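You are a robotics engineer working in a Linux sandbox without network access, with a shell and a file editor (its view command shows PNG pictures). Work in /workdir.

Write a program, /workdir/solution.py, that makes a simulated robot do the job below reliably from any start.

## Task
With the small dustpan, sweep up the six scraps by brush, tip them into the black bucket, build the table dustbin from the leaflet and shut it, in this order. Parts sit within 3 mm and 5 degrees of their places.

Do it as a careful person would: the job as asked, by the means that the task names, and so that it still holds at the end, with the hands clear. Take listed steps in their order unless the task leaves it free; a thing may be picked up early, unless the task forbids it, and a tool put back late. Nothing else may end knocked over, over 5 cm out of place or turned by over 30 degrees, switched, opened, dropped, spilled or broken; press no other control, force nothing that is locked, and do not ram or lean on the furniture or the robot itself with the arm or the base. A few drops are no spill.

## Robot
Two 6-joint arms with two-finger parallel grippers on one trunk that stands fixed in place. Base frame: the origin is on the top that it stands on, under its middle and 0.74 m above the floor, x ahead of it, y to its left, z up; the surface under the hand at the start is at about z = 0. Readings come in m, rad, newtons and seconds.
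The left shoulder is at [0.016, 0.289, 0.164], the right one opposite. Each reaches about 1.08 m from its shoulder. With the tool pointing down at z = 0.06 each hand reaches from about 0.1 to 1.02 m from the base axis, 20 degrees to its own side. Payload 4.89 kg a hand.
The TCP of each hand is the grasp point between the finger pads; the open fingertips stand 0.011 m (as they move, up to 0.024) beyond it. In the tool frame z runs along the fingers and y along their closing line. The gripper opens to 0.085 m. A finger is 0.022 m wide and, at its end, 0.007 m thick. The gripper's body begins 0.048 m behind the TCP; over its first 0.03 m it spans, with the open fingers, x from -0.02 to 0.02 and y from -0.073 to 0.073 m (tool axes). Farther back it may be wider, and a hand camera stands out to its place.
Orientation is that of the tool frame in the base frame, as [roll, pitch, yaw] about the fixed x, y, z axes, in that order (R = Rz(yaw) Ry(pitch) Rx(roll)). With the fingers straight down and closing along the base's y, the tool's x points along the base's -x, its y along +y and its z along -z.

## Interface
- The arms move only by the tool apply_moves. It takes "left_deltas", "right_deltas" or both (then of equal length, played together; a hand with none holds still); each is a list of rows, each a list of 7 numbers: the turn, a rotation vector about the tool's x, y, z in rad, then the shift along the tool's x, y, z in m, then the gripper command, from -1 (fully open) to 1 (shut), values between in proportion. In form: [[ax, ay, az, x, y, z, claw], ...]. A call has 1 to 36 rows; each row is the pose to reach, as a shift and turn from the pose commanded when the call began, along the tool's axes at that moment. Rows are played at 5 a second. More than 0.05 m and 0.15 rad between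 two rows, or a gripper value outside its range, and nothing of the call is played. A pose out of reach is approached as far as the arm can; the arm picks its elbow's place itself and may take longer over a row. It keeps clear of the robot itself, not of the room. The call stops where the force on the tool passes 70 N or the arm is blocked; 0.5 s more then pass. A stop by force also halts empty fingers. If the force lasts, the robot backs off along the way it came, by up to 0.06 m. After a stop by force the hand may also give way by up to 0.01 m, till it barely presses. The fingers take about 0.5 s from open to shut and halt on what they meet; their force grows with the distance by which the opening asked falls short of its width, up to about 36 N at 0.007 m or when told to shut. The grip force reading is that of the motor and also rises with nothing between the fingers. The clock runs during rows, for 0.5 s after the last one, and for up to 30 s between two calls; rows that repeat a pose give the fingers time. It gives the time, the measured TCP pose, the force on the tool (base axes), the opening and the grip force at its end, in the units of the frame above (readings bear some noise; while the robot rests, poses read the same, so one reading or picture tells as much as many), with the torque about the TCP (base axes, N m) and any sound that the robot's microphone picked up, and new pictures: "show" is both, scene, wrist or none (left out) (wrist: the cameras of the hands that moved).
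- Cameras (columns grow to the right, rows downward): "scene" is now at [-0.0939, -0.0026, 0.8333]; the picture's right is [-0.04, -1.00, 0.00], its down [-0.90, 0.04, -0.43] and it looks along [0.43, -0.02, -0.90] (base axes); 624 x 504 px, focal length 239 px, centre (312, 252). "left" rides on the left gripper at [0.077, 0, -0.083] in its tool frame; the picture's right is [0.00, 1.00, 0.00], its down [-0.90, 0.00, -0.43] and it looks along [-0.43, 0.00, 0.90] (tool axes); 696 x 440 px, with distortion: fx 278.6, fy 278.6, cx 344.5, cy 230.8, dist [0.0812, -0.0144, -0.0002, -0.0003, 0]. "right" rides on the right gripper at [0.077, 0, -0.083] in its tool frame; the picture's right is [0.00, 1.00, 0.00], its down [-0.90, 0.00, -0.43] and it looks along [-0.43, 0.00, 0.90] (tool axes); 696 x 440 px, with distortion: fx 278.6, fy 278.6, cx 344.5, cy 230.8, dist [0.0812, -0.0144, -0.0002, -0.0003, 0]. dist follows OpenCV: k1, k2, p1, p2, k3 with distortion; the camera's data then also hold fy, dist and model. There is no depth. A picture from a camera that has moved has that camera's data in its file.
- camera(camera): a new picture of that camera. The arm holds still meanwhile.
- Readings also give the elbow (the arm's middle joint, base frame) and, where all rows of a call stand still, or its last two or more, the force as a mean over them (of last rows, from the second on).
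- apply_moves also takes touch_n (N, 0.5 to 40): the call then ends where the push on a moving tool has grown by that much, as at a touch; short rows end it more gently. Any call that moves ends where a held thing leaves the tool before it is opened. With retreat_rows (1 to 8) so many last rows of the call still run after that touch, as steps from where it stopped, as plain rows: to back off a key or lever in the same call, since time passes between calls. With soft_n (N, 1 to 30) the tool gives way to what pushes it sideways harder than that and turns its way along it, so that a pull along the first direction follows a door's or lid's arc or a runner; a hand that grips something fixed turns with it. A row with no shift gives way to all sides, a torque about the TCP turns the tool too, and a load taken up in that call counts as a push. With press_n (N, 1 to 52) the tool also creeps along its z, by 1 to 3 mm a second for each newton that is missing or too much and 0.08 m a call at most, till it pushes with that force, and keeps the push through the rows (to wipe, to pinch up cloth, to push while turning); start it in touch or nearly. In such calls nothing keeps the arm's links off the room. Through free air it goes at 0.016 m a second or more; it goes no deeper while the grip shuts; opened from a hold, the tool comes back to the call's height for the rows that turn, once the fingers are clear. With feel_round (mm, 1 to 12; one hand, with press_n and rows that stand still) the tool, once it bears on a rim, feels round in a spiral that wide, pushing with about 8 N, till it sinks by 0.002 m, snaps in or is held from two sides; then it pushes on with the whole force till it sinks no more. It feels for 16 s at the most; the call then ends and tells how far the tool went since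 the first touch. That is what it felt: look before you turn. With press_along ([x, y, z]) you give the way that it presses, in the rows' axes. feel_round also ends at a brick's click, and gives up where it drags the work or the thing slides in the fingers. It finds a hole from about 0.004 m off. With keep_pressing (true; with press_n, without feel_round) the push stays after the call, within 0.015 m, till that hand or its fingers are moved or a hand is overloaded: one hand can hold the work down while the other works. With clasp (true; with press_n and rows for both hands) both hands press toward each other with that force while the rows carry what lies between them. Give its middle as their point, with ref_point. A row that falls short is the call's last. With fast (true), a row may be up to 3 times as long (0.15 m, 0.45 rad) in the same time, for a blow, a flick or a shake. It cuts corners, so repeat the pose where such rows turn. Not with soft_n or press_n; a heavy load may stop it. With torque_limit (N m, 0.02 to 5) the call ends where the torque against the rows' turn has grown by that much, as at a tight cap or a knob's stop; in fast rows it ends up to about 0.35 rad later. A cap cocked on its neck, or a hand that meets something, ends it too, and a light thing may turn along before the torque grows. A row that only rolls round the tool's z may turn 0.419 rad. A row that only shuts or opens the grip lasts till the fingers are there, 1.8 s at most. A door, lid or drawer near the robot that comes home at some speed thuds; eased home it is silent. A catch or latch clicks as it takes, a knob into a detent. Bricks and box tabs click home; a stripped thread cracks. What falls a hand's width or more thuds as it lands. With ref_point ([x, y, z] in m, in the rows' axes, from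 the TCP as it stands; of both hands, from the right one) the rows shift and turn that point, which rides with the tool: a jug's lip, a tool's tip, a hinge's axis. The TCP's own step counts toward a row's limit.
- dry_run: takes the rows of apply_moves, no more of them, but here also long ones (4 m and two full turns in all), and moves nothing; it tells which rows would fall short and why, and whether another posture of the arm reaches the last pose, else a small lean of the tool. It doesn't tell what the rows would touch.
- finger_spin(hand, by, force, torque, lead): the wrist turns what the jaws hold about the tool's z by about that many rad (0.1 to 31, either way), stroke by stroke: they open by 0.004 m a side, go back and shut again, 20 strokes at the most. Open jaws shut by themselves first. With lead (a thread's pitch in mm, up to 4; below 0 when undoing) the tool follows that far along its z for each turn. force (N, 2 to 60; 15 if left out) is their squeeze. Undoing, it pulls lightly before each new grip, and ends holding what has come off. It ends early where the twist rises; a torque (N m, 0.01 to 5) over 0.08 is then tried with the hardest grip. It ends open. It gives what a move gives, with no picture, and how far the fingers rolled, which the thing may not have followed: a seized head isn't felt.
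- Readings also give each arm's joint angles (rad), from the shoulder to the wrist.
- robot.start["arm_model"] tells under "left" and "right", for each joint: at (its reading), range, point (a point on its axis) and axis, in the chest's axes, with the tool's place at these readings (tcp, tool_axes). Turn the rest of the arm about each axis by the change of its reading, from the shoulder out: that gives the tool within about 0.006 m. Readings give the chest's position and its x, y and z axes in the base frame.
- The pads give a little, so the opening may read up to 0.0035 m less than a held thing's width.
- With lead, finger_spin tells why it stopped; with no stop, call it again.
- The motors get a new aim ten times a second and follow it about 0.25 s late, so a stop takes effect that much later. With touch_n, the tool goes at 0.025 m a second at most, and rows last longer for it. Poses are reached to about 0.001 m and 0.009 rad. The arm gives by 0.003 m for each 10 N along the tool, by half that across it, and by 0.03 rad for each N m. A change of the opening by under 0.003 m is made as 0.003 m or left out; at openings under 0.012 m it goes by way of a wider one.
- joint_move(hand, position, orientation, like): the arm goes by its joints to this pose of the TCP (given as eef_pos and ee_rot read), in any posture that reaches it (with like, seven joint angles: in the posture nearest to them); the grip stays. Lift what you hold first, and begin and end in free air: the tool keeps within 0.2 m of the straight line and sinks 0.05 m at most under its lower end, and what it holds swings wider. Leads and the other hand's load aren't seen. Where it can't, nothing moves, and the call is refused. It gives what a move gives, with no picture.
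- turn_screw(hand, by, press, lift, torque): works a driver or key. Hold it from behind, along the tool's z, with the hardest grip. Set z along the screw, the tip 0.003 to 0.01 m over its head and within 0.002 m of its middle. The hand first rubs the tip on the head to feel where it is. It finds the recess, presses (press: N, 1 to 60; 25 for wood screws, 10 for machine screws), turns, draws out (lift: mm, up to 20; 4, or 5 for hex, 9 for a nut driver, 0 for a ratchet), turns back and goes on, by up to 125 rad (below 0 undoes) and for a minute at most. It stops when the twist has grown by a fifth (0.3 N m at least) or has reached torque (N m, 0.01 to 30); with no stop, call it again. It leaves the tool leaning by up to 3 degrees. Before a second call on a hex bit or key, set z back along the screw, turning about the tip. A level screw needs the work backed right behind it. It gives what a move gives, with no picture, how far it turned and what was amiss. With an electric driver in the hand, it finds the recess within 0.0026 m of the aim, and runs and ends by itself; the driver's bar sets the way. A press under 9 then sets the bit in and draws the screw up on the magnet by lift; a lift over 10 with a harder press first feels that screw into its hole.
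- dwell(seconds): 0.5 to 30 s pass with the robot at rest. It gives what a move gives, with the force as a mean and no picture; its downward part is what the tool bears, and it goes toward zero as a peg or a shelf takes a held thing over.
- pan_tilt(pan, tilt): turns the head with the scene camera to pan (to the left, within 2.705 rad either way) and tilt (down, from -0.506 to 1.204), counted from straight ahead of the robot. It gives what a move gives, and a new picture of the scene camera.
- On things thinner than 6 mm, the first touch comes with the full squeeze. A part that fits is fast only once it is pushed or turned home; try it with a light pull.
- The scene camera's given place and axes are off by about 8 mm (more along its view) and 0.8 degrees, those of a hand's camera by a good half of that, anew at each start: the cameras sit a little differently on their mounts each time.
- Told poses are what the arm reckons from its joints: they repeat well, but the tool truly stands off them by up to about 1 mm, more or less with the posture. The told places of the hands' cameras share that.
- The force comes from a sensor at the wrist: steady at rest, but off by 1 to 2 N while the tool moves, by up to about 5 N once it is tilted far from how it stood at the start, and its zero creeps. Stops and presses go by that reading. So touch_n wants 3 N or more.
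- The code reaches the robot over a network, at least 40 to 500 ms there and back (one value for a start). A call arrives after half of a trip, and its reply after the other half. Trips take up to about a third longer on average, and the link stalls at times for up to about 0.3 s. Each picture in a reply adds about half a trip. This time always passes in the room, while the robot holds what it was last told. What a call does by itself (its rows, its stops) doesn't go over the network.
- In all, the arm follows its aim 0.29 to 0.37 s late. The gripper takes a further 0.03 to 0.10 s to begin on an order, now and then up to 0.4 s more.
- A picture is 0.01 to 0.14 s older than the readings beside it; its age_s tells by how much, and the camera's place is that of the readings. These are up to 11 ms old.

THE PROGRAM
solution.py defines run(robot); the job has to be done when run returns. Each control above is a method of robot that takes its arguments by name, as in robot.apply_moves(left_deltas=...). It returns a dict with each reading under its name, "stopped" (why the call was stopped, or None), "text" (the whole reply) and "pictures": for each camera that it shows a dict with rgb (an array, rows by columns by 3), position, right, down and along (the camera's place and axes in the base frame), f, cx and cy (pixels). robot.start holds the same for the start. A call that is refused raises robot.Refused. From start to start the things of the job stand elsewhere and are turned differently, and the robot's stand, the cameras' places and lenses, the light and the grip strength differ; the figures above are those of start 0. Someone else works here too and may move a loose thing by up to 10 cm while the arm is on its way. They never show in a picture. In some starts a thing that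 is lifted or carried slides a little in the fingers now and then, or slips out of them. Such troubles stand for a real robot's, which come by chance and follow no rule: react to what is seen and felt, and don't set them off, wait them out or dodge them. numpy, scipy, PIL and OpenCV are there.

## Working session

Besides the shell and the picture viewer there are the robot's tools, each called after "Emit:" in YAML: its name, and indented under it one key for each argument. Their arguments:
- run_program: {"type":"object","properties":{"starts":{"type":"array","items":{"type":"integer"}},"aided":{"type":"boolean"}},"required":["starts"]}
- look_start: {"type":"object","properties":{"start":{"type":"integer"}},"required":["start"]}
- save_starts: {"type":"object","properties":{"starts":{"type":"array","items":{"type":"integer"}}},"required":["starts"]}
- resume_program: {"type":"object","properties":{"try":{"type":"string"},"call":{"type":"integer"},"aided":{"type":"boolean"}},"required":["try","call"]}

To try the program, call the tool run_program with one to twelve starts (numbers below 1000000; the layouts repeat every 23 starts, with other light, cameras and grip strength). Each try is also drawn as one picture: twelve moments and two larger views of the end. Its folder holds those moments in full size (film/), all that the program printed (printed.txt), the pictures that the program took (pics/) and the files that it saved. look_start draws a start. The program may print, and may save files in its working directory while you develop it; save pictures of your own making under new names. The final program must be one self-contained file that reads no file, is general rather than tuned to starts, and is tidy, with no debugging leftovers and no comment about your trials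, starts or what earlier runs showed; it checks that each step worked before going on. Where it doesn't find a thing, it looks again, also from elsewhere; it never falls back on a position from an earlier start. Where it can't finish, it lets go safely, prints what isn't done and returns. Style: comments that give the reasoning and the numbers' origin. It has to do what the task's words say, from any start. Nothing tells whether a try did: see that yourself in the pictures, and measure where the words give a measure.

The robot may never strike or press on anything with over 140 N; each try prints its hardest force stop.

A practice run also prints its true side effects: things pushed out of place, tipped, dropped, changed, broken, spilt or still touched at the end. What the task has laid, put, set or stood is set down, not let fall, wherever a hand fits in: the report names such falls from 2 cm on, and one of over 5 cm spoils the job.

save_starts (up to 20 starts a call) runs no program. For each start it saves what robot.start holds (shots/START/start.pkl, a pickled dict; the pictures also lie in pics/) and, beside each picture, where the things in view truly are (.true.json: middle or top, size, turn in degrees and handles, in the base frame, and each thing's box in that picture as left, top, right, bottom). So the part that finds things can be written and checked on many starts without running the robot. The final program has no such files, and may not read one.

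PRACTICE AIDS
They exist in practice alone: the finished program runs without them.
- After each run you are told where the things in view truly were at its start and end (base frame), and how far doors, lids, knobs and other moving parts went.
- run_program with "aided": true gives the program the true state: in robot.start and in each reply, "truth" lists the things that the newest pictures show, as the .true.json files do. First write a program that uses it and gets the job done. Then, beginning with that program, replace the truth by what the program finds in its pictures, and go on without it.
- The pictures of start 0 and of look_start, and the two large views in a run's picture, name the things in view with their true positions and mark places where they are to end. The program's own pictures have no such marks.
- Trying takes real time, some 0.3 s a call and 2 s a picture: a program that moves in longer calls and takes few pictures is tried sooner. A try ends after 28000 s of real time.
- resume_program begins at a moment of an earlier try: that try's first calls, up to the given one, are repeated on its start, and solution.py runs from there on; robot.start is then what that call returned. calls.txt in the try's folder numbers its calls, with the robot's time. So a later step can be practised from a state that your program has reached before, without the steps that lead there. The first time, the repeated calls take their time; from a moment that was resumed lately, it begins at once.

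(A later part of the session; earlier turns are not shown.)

View /workdir/pics/t.png

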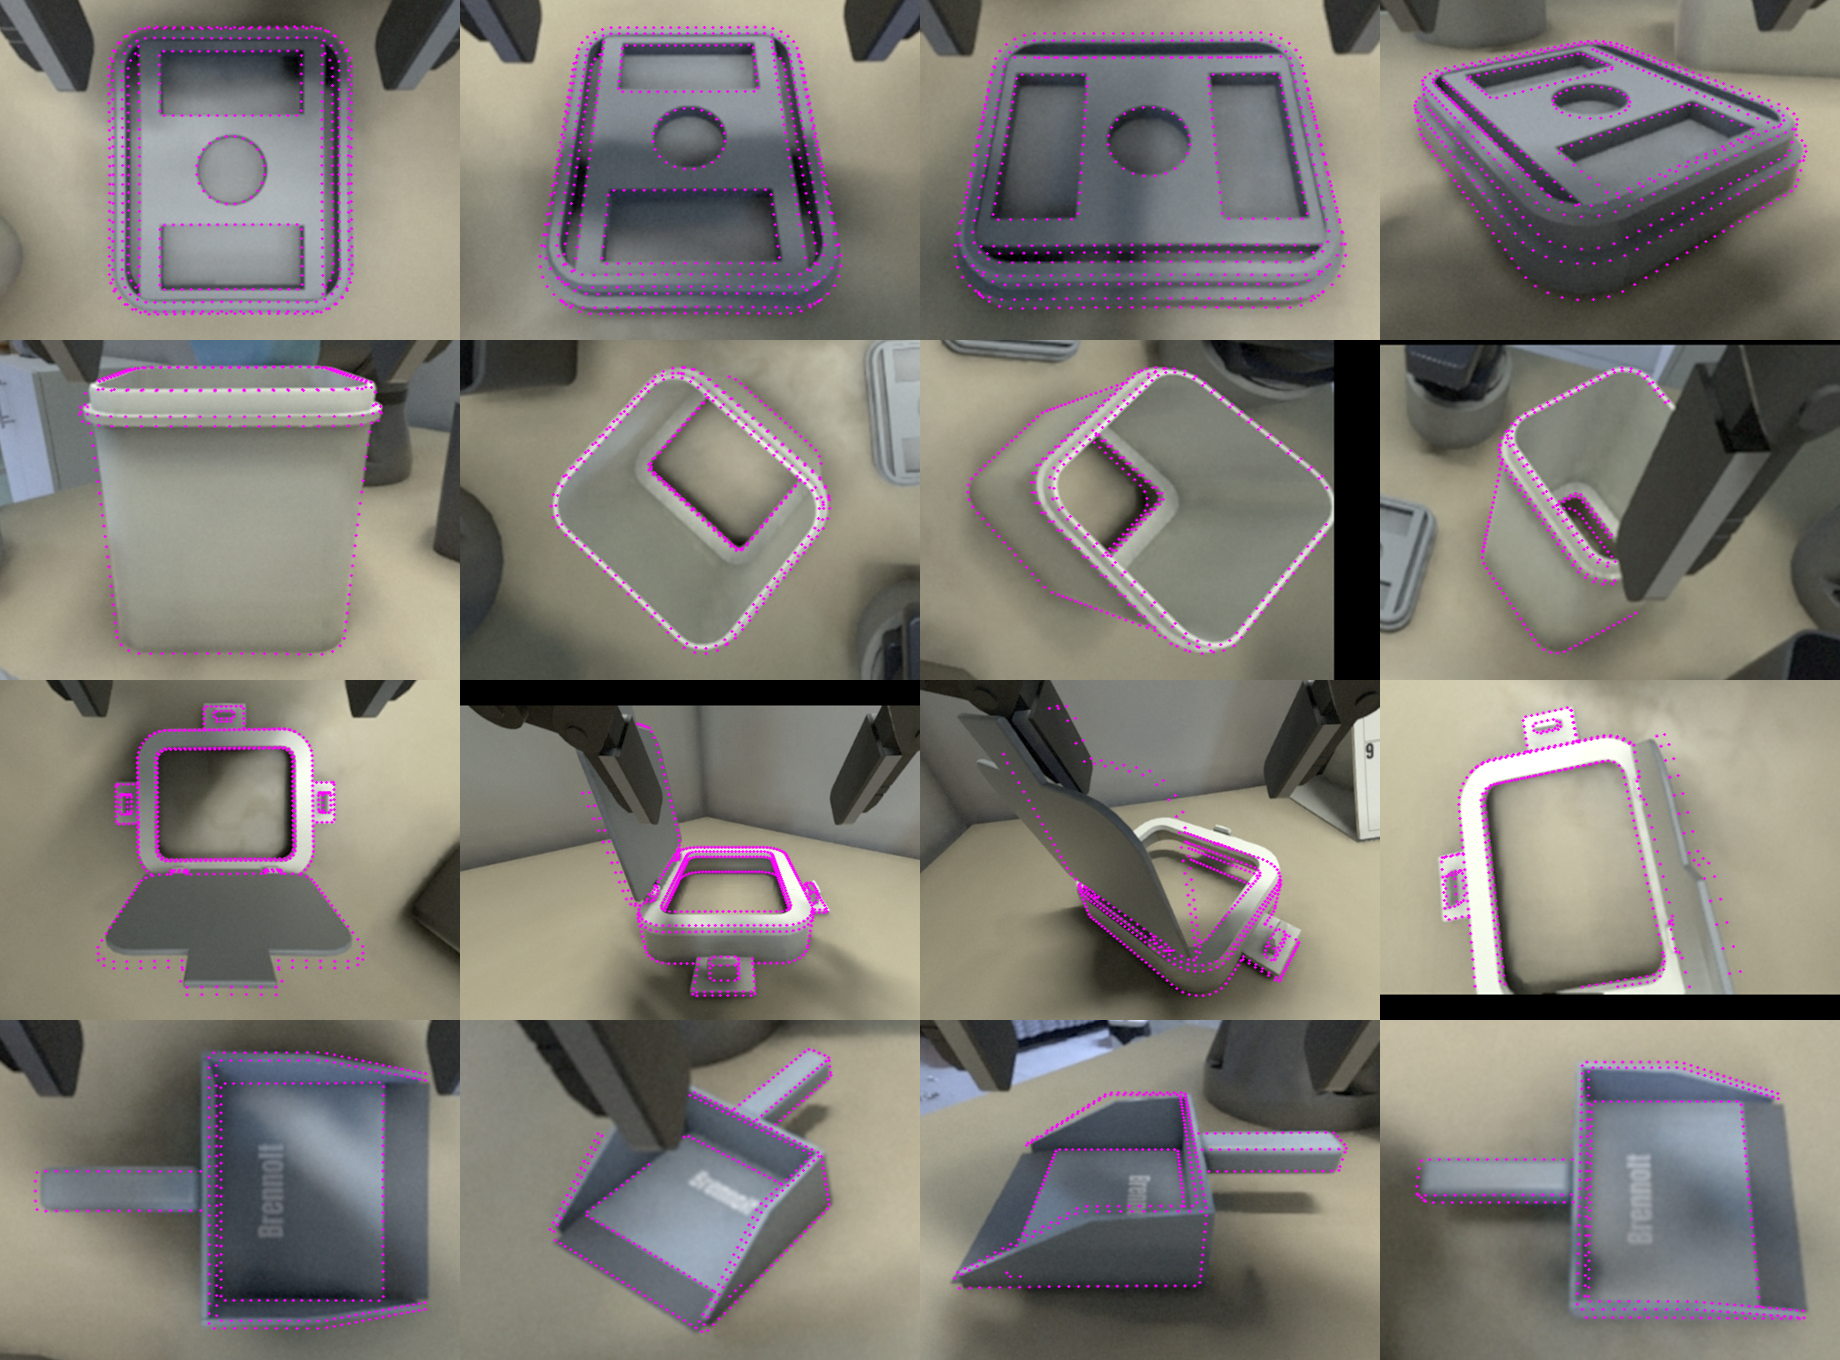

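```bash
cd /workdir && ls -la . src dev && cat build.py
```

```text
.:
total 88
drwxr-xr-x  8 agent agent  4096 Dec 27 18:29 .
drwxr-xr-x 22 root  root   4096 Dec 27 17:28 ..
-rw-r--r--  1 agent agent   319 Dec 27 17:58 build.py
drwxr-xr-x  2 agent agent  4096 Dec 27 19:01 dev
-rw-r--r--  1 agent agent   488 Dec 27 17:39 layouts.py
-rwxr-xr-x  1 agent agent   116 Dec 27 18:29 lg
drwxr-xr-x  2 agent agent  4096 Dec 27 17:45 pics
-rw-r--r--  1 agent agent  2065 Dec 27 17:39 plotlay.py
drwxr-xr-x 42 agent agent  4096 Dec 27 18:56 runs
drwxr-xr-x 25 agent agent  4096 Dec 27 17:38 shots
-rw-r--r--  1 agent agent 33036 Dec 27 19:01 solution.py
drwxr-xr-x  2 agent agent  4096 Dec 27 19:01 src
drwxr-xr-x  3 agent agent  4096 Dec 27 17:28 start0

dev:
total 228
drwxr-xr-x 2 agent agent   4096 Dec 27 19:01 .
drwxr-xr-x 8 agent agent   4096 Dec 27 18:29 ..
-rw-r--r-- 1 agent agent   2040 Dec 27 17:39 base0.py
-rw-r--r-- 1 agent agent 122225 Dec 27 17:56 bound.pkl
-rw-r--r-- 1 agent agent    293 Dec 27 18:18 cal0.pkl
-rw-r--r-- 1 agent agent    635 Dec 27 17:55 cam0.py
-rw-r--r-- 1 agent agent   2180 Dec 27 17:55 fitself.py
-rw-r--r-- 1 agent agent   1293 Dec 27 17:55 fitself2.py
-rw-r--r-- 1 agent agent   1102 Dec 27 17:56 fitself3.py
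-rw-r--r-- 1 agent agent    823 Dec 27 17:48 kin0.py
-rw-r--r-- 1 agent agent  33036 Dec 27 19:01 lib.py
-rw-r--r-- 1 agent agent   1238 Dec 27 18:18 meas.py
-rw-r--r-- 1 agent agent    424 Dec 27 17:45 mont.py
-rw-r--r-- 1 agent agent   1258 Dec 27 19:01 ov.py
-rw-r--r-- 1 agent agent    749 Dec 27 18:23 show.py
-rw-r--r-- 1 agent agent   2668 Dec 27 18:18 siftcal.py
-rw-r--r-- 1 agent agent   1596 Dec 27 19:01 t1.py
-rw-r--r-- 1 agent agent   1094 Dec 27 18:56 x_a.py
-rw-r--r-- 1 agent agent   3714 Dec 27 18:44 x_lab.py
-rw-r--r-- 1 agent agent   1374 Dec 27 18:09 x_survey.py

src:
total 48
drwxr-xr-x 2 agent agent  4096 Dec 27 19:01 .
drwxr-xr-x 8 agent agent  4096 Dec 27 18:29 ..
-rw-r--r-- 1 agent agent  2597 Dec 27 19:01 10_geometry.py
-rw-r--r-- 1 agent agent  7305 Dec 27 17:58 20_body.py
-rw-r--r-- 1 agent agent  3547 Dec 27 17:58 30_rig.py
-rw-r--r-- 1 agent agent  5618 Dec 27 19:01 40_shapes.py
-rw-r--r-- 1 agent agent  3718 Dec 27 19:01 41_parts.py
-rw-r--r-- 1 agent agent 10251 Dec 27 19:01 50_sight.py
import glob,sys
src=''.join(open(f).read() for f in sorted(glob.glob('/workdir/src/*.py')))
extra=''.join('\n'+open(f).read() for f in sys.argv[1:])
open('/workdir/solution.py','w').write(src+extra)
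compile(src+extra,'solution.py','exec')
open('/workdir/dev/lib.py','w').write(src)
print(len(src.splitlines()),'lines')
```

```bash
cd /workdir && cat src/10_geometry.py src/20_body.py src/30_rig.py
```

```text
import functools
import itertools
import math

import cv2
import numpy as np
from scipy import ndimage, optimize, sparse
from scipy.spatial.transform import Rotation

HANDS = ("left", "right")
OTHER = {"left": "right", "right": "left"}
MM = 0.001
DEG = math.pi / 180
RANDOM = np.random.default_rng(0)


class Trouble(Exception):
    """A step did not work out; the text says what was seen or felt."""


# ---------------------------------------------------------------------------------------
# Geometry. A pose is a 4 x 4 matrix; lengths are in metres and angles in radians.
# ---------------------------------------------------------------------------------------

def shift(x=0.0, y=0.0, z=0.0):
    pose = np.eye(4)
    pose[:3, 3] = x, y, z
    return pose


def turn(x=0.0, y=0.0, z=0.0):
    """The turn with this rotation vector."""
    pose = np.eye(4)
    pose[:3, :3] = cv2.Rodrigues(np.array([x, y, z], float))[0]
    return pose


def flat(x, y, yaw, z=0.0):
    return shift(x, y, z) @ turn(z=yaw)


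def nudge(six):
    """A small motion, given as a shift and a rotation vector."""
    return shift(*six[:3]) @ turn(*six[3:])


def inverse(pose):
    return np.linalg.inv(pose)


def apply(pose, points):
    return np.asarray(points) @ pose[:3, :3].T + pose[:3, 3]


def rotvec(pose):
    return Rotation.from_matrix(pose[..., :3, :3]).as_rotvec()


def yaw_of(pose):
    return math.atan2(pose[1, 0] - pose[0, 1], pose[0, 0] + pose[1, 1])


def tilt_of(pose):
    return math.acos(np.clip(pose[2, 2], -1, 1))


def wrap(angle, period=2 * math.pi):
    return (angle + period / 2) % period - period / 2


def apart(a, b):
    """The distance and the angle between two poses."""
    return np.linalg.norm(a[:3, 3] - b[:3, 3]), np.linalg.norm(rotvec(inverse(a) @ b))


def line(a, b, step=0.02, angle_step=0.1):
    """Poses on the straight way from a (left out) to b."""
    distance, angle = apart(a, b)
    count = max(1, math.ceil(max(distance / step, angle / angle_step) - 1e-9))
    part = np.arange(1, count + 1)[:, None] / count
    poses = np.tile(np.eye(4), (count, 1, 1))
    poses[:, :3, :3] = a[:3, :3] @ Rotation.from_rotvec(part * rotvec(inverse(a) @ b)).as_matrix()
    poses[:, :3, 3] = a[:3, 3] + part * (b[:3, 3] - a[:3, 3])
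    return poses


def lines(poses, step=0.02, angle_step=0.1):
    return np.concatenate([line(a, b, step, angle_step) for a, b in zip(poses, poses[1:])])


def dot(a, b):
    return (a * b).sum(-1)


def norm(a):
    return np.sqrt(dot(a, a))


DOWN = np.diag([-1.0, 1.0, -1.0, 1.0])   # fingers down, closing along y, camera toward -x


# ---------------------------------------------------------------------------------------
# The robot's body. The link lengths are those of robot.start["arm_model"]; the left arm is
# the mirror image of the right one. The robot keeps clear only of itself, so the arms are
# modelled as chains of balls to keep them off the room and the things.
# ---------------------------------------------------------------------------------------

MIRROR = {"left": np.array([1.0, -1.0, 1.0]), "right": np.ones(3)}
SHOULDER = np.array([0.06, -0.42, 0.1638])
UPPER_ARM, FOREARM, SIDE_STEP, WRIST_LINK, HAND_LENGTH = 0.425, 0.392, 0.134, 0.1, 0.242
# Joint ranges less a reserve. The elbow is stopped by the upper arm at 2.78 rad, and both it
# and the fifth joint are kept off their stretched positions, where the arm is hard to steer.
JOINT_LOW = np.array([-2.9, -1.55, 0.30, -1.05, 0.35, -2.98])
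JOINT_HIGH = np.array([2.9, 1.85, 2.75, 4.65, 2.79, 2.98])
FULL_GAP = 0.085
UP = np.array([0.0, 0.0, 1.0])


def tip_reach(gap):
    """How far the fingertips stand beyond the TCP. The fingers swing on 57 mm links, from
    11 mm when open to 24 mm when shut."""
    return math.sqrt(0.0571 ** 2 - (gap / 2 - 0.0049) ** 2) - 0.0325


def joints(hand, poses):
    """Joint angles for tool poses (elbow up), and how far each lies inside the ranges."""
    x, z = poses[:, :3, 0] * MIRROR[hand], poses[:, :3, 2] * MIRROR[hand]
    wrist = poses[:, :3, 3] * MIRROR[hand] - HAND_LENGTH * z - SHOULDER
    radius = np.maximum(np.hypot(wrist[:, 0], wrist[:, 1]), SIDE_STEP)
    q1 = np.arctan2(wrist[:, 1], wrist[:, 0]) - np.arcsin(SIDE_STEP / radius)
    ahead = np.stack([np.cos(q1), np.sin(q1), 0 * q1], 1)
    inward = np.cross(UP, ahead)
    link = np.cross(z, inward)
    q5 = np.arctan2(norm(link), dot(z, inward))
    link /= norm(link)[:, None] + 1e-12
    out, high = dot(wrist - WRIST_LINK * link, ahead), (wrist - WRIST_LINK * link)[:, 2]
    cosine = (out ** 2 + high ** 2 - UPPER_ARM ** 2 - FOREARM ** 2) / (2 * UPPER_ARM * FOREARM)
    q3 = np.arccos(np.clip(cosine, -1, 1))
    q2 = np.arctan2(out, high) - np.arctan2(FOREARM * np.sin(q3), UPPER_ARM + FOREARM * np.cos(q3))
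    q4 = q2 + q3 + np.arctan2(link[:, 2], dot(link, ahead))
    q6 = np.arctan2(-dot(x, np.cross(z, link)), -dot(x, link))
    angles = np.stack([q1, q2, q3, q4, q5, q6], 1)
    reserve = np.minimum(angles - JOINT_LOW, JOINT_HIGH - angles).min(1)
    return angles, np.minimum(reserve, 10 * (radius - SIDE_STEP - 0.015))


def arm_balls(hand, poses, angles):
    """Centres (pose, ball, xyz) and radii of the balls round the arm's links, base first."""
    q1, q2, q3 = angles[:, :1], angles[:, 1:2], angles[:, 2:3]
    ahead = np.concatenate([np.cos(q1), np.sin(q1), 0 * q1], 1)
    inward = np.cross(UP, ahead)
    shoulder = SHOULDER + 0 * ahead
    elbow = shoulder + UPPER_ARM * (np.sin(q2) * ahead + np.cos(q2) * UP)
    joint4 = elbow + FOREARM * (np.sin(q2 + q3) * ahead + np.cos(q2 + q3) * UP)
    z = poses[:, :3, 2] * MIRROR[hand]
    wrist = poses[:, :3, 3] * MIRROR[hand] - HAND_LENGTH * z
    links = ((shoulder - 0.15 * UP, shoulder + 0.02 * UP, 0.064, 4),
             (shoulder + 0.05 * inward, shoulder + 0.158 * inward, 0.06, 5),
             (shoulder + 0.138 * inward, elbow + 0.138 * inward, 0.053, 11),
             (elbow + 0.02 * inward, elbow + 0.147 * inward, 0.058, 4),
             (elbow + 0.007 * inward, joint4 + 0.007 * inward, 0.042, 10),
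             (joint4 - 0.013 * inward, joint4 + 0.127 * inward, 0.043, 4),
             (joint4 + SIDE_STEP * inward, wrist, 0.043, 3),
             (wrist - 0.02 * z, wrist + 0.13 * z, 0.043, 6))
    centres = [a[:, None] + (b - a)[:, None] * np.linspace(0, 1, n)[:, None] for a, b, _, n in links]
    radii = np.concatenate([np.full(n, radius) for _, _, radius, n in links])
    return np.concatenate(centres, 1) * MIRROR[hand], radii


LOWER_ARM = slice(0, 20)     # base, shoulder and upper arm among the arm's balls
FOREARM_BALLS = slice(24, 31)
WRIST_BALLS = slice(38, 47)


def hand_balls(gap):
    """Balls (x, y, z, radius) round the gripper and its camera, in the tool frame."""
    tip, face = tip_reach(gap), gap / 2
    balls = [(0, 0, -0.098, 0.036), (0, 0.026, -0.088, 0.024), (0, -0.026, -0.088, 0.024),
             (0.077, 0, -0.095, 0.026), (0.05, 0, -0.112, 0.022)]
    for side in (-1, 1):
        for back in (0.0035, 0.009, 0.015):       # the pad: 22 mm wide and 7 mm thick
            balls += [(x, side * (face + 0.0035), tip - back, 0.0038) for x in (-0.008, -0.003, 0.003, 0.008)]
        for x in (-1, 1):                         # the links behind the pad bulge outward
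            balls += [(x * 0.0055, side * (face + 0.006), tip - 0.024, 0.006),
                      (x * 0.0055, side * (face + 0.007), tip - 0.034, 0.007),
                      (x * 0.010, side * (face + 0.009), tip - 0.046, 0.009),
                      (x * 0.007, side * (face + 0.023), tip - 0.052, 0.009),
                      (x * 0.007, side * (0.4 * face + 0.043), 0.5 * tip - 0.062, 0.012),
                      (x * 0.007, side * 0.054, 1.5 * tip - 0.102, 0.014)]
    return np.array(balls)


# The camera mast: its foot at the origin, and the pole 0.1 m behind that.
MAST = np.array([(0, 0, 0.01, 0.052), (0, 0, 0.05, 0.05), (-0.05, 0, 0.07, 0.035)]
                + [(-0.1, 0, z, 0.028) for z in np.arange(0.08, 0.85, 0.04)])


def carried(poses, balls):
    """Centres (pose, ball, xyz) of balls that ride with the tool."""
    return balls[:, :3] @ poses[:, :3, :3].transpose(0, 2, 1) + poses[:, None, :3, 3]


def ball_gaps(a, a_radii, b, b_radii):
    """For each pose the least gap between two sets of balls; b may be the same for all poses."""
    square = dot(a, a)[..., :, None] + dot(b, b)[..., None, :] - 2 * a @ np.swapaxes(b, -1, -2)
    return (np.sqrt(np.maximum(square, 0)) - a_radii[:, None] - b_radii).min((-1, -2))


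def swing(hand, a, b, winding=0):
    """Poses from a (left out) to b, along which the base joint turns one way only, so that
    the low shoulder sweeps no farther than it does at the ends. The tool turns about the
    vertical (winding adds full turns to that), which keeps a level load level."""
    ends = np.stack([a, b])
    q1 = joints(hand, ends)[0][:, 0]
    wrist = (ends[:, :3, 3] - HAND_LENGTH * ends[:, :3, 2]) * MIRROR[hand] - SHOULDER
    out = np.sqrt(np.maximum(dot(wrist[:, :2], wrist[:, :2]) - SIDE_STEP ** 2, 0))
    yaw = yaw_of(b @ inverse(a)) + 2 * math.pi * winding
    lean = rotvec(inverse(a) @ turn(z=-yaw) @ b)
    way = math.hypot(np.ptp(q1) * (out.max() + 0.1), norm(wrist[1] - wrist[0])) + HAND_LENGTH * norm(lean)
    count = max(2, math.ceil(max(way / 0.02, math.hypot(yaw, norm(lean)) / 0.05)))
    part = np.arange(1, count + 1) / count
    q, r, high = (v[0] + part * (v[1] - v[0]) for v in (q1, out, wrist[:, 2]))
    centre = np.stack([r * np.cos(q) - SIDE_STEP * np.sin(q), r * np.sin(q) + SIDE_STEP * np.cos(q), high], 1)
    poses = np.tile(np.eye(4), (count, 1, 1))
    poses[:, :3, :3] = (Rotation.from_rotvec(part[:, None] * yaw * UP).as_matrix() @ a[:3, :3]
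                        @ Rotation.from_rotvec(part[:, None] * lean).as_matrix())
    poses[:, :3, 3] = (centre + SHOULDER) * MIRROR[hand] + HAND_LENGTH * poses[:, :3, 2]
    poses[-1] = b
    return poses


# ---------------------------------------------------------------------------------------
# Driving the robot.
# ---------------------------------------------------------------------------------------

def mount_as_told():
    """The hand camera (x right, y down, z along) in the tool frame, as the task gives it."""
    return shift(0.077, 0, -0.083) @ turn(y=-CAMERA_LEAN) @ turn(z=math.pi / 2)


CAMERA_LEAN = math.atan2(0.43, 0.903)


class Rig:
    """Keeps the commanded poses, since rows count from those and not from the readings."""

    def __init__(self, robot):
        self.robot = robot
        self.reading = robot.start
        self.aim = {hand: self.pose(hand) for hand in HANDS}
        self.claw = {hand: -1.0 for hand in HANDS}
        self.mount = {hand: mount_as_told() for hand in HANDS}
        self.heard = []

    def pose(self, hand):
        pose = shift(*self.reading[hand + "_eef_pos"])
        pose[:3, :3] = Rotation.from_euler("xyz", self.reading[hand + "_ee_rot"]).as_matrix()
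        return pose

    def gap(self, hand):
        return self.reading[hand + "_finger_gap"]

    def force(self, hand):
        return np.array(self.reading[hand + "_force"])

    def rows(self, hand, poses, start=None):
        steps = inverse(self.aim[hand] if start is None else start) @ np.asarray(poses)
        return np.column_stack([rotvec(steps), steps[:, :3, 3], np.full(len(steps), self.claw[hand])]).tolist()

    def note(self, reply):
        self.reading = reply
        self.heard += [text for text in reply["text"].lower().splitlines() if text.startswith("sound")]
        return reply["stopped"]

    def play(self, hand, poses, **options):
        """Plays one row a pose. Returns why the robot stopped, or None."""
        for first in range(0, len(poses), 36):
            chunk = poses[first:first + 36]
            stopped = self.note(self.robot.apply_moves(**{hand + "_deltas": self.rows(hand, chunk)}, **options))
            if stopped:
                self.aim[hand] = self.pose(hand)
                return stopped
            self.aim[hand] = chunk[-1].copy()
        return None

    def follow(self, hand, path, pace=1.0, **options):
        """Runs along a path at this share of the top speed (a row may be 0.05 m and 0.15 rad),
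        with a soft start and stop."""
        path = np.concatenate([self.aim[hand][None], path])
        steps = inverse(path[:-1]) @ path[1:]
        cost = np.maximum(norm(steps[:, :3, 3]) / 0.047, norm(rotvec(steps)) / 0.14) / pace
        clock = np.concatenate([[0], np.cumsum(cost + 1e-9)])
        count = math.ceil(clock[-1]) + (2 if clock[-1] > 1.5 else 0)
        speed = np.minimum(1, np.minimum(np.arange(1, count + 1), np.arange(count, 0, -1)) / 2.5)
        rows = []
        for at in np.cumsum(speed) / speed.sum() * clock[-1]:
            i = min(np.searchsorted(clock, at, side="right") - 1, len(steps) - 1)
            part = (at - clock[i]) / (clock[i + 1] - clock[i])
            rows.append(path[i] @ nudge(part * np.concatenate([steps[i, :3, 3], rotvec(steps[i])])))
        return self.play(hand, rows, **options)

    def glide(self, hand, goal, pace=1.0, **options):
        return self.follow(hand, goal[None], pace, **options)

    def rest(self, hand, rows=1):
        return self.play(hand, [self.aim[hand]] * rows)

    def grip(self, hand, gap):
        """Asks for this opening; 0 is the hardest grip."""
        self.claw[hand] = float(np.clip(1 - 2 * gap / FULL_GAP, -1, 1))
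        self.rest(hand, 3)
        return self.gap(hand)
```

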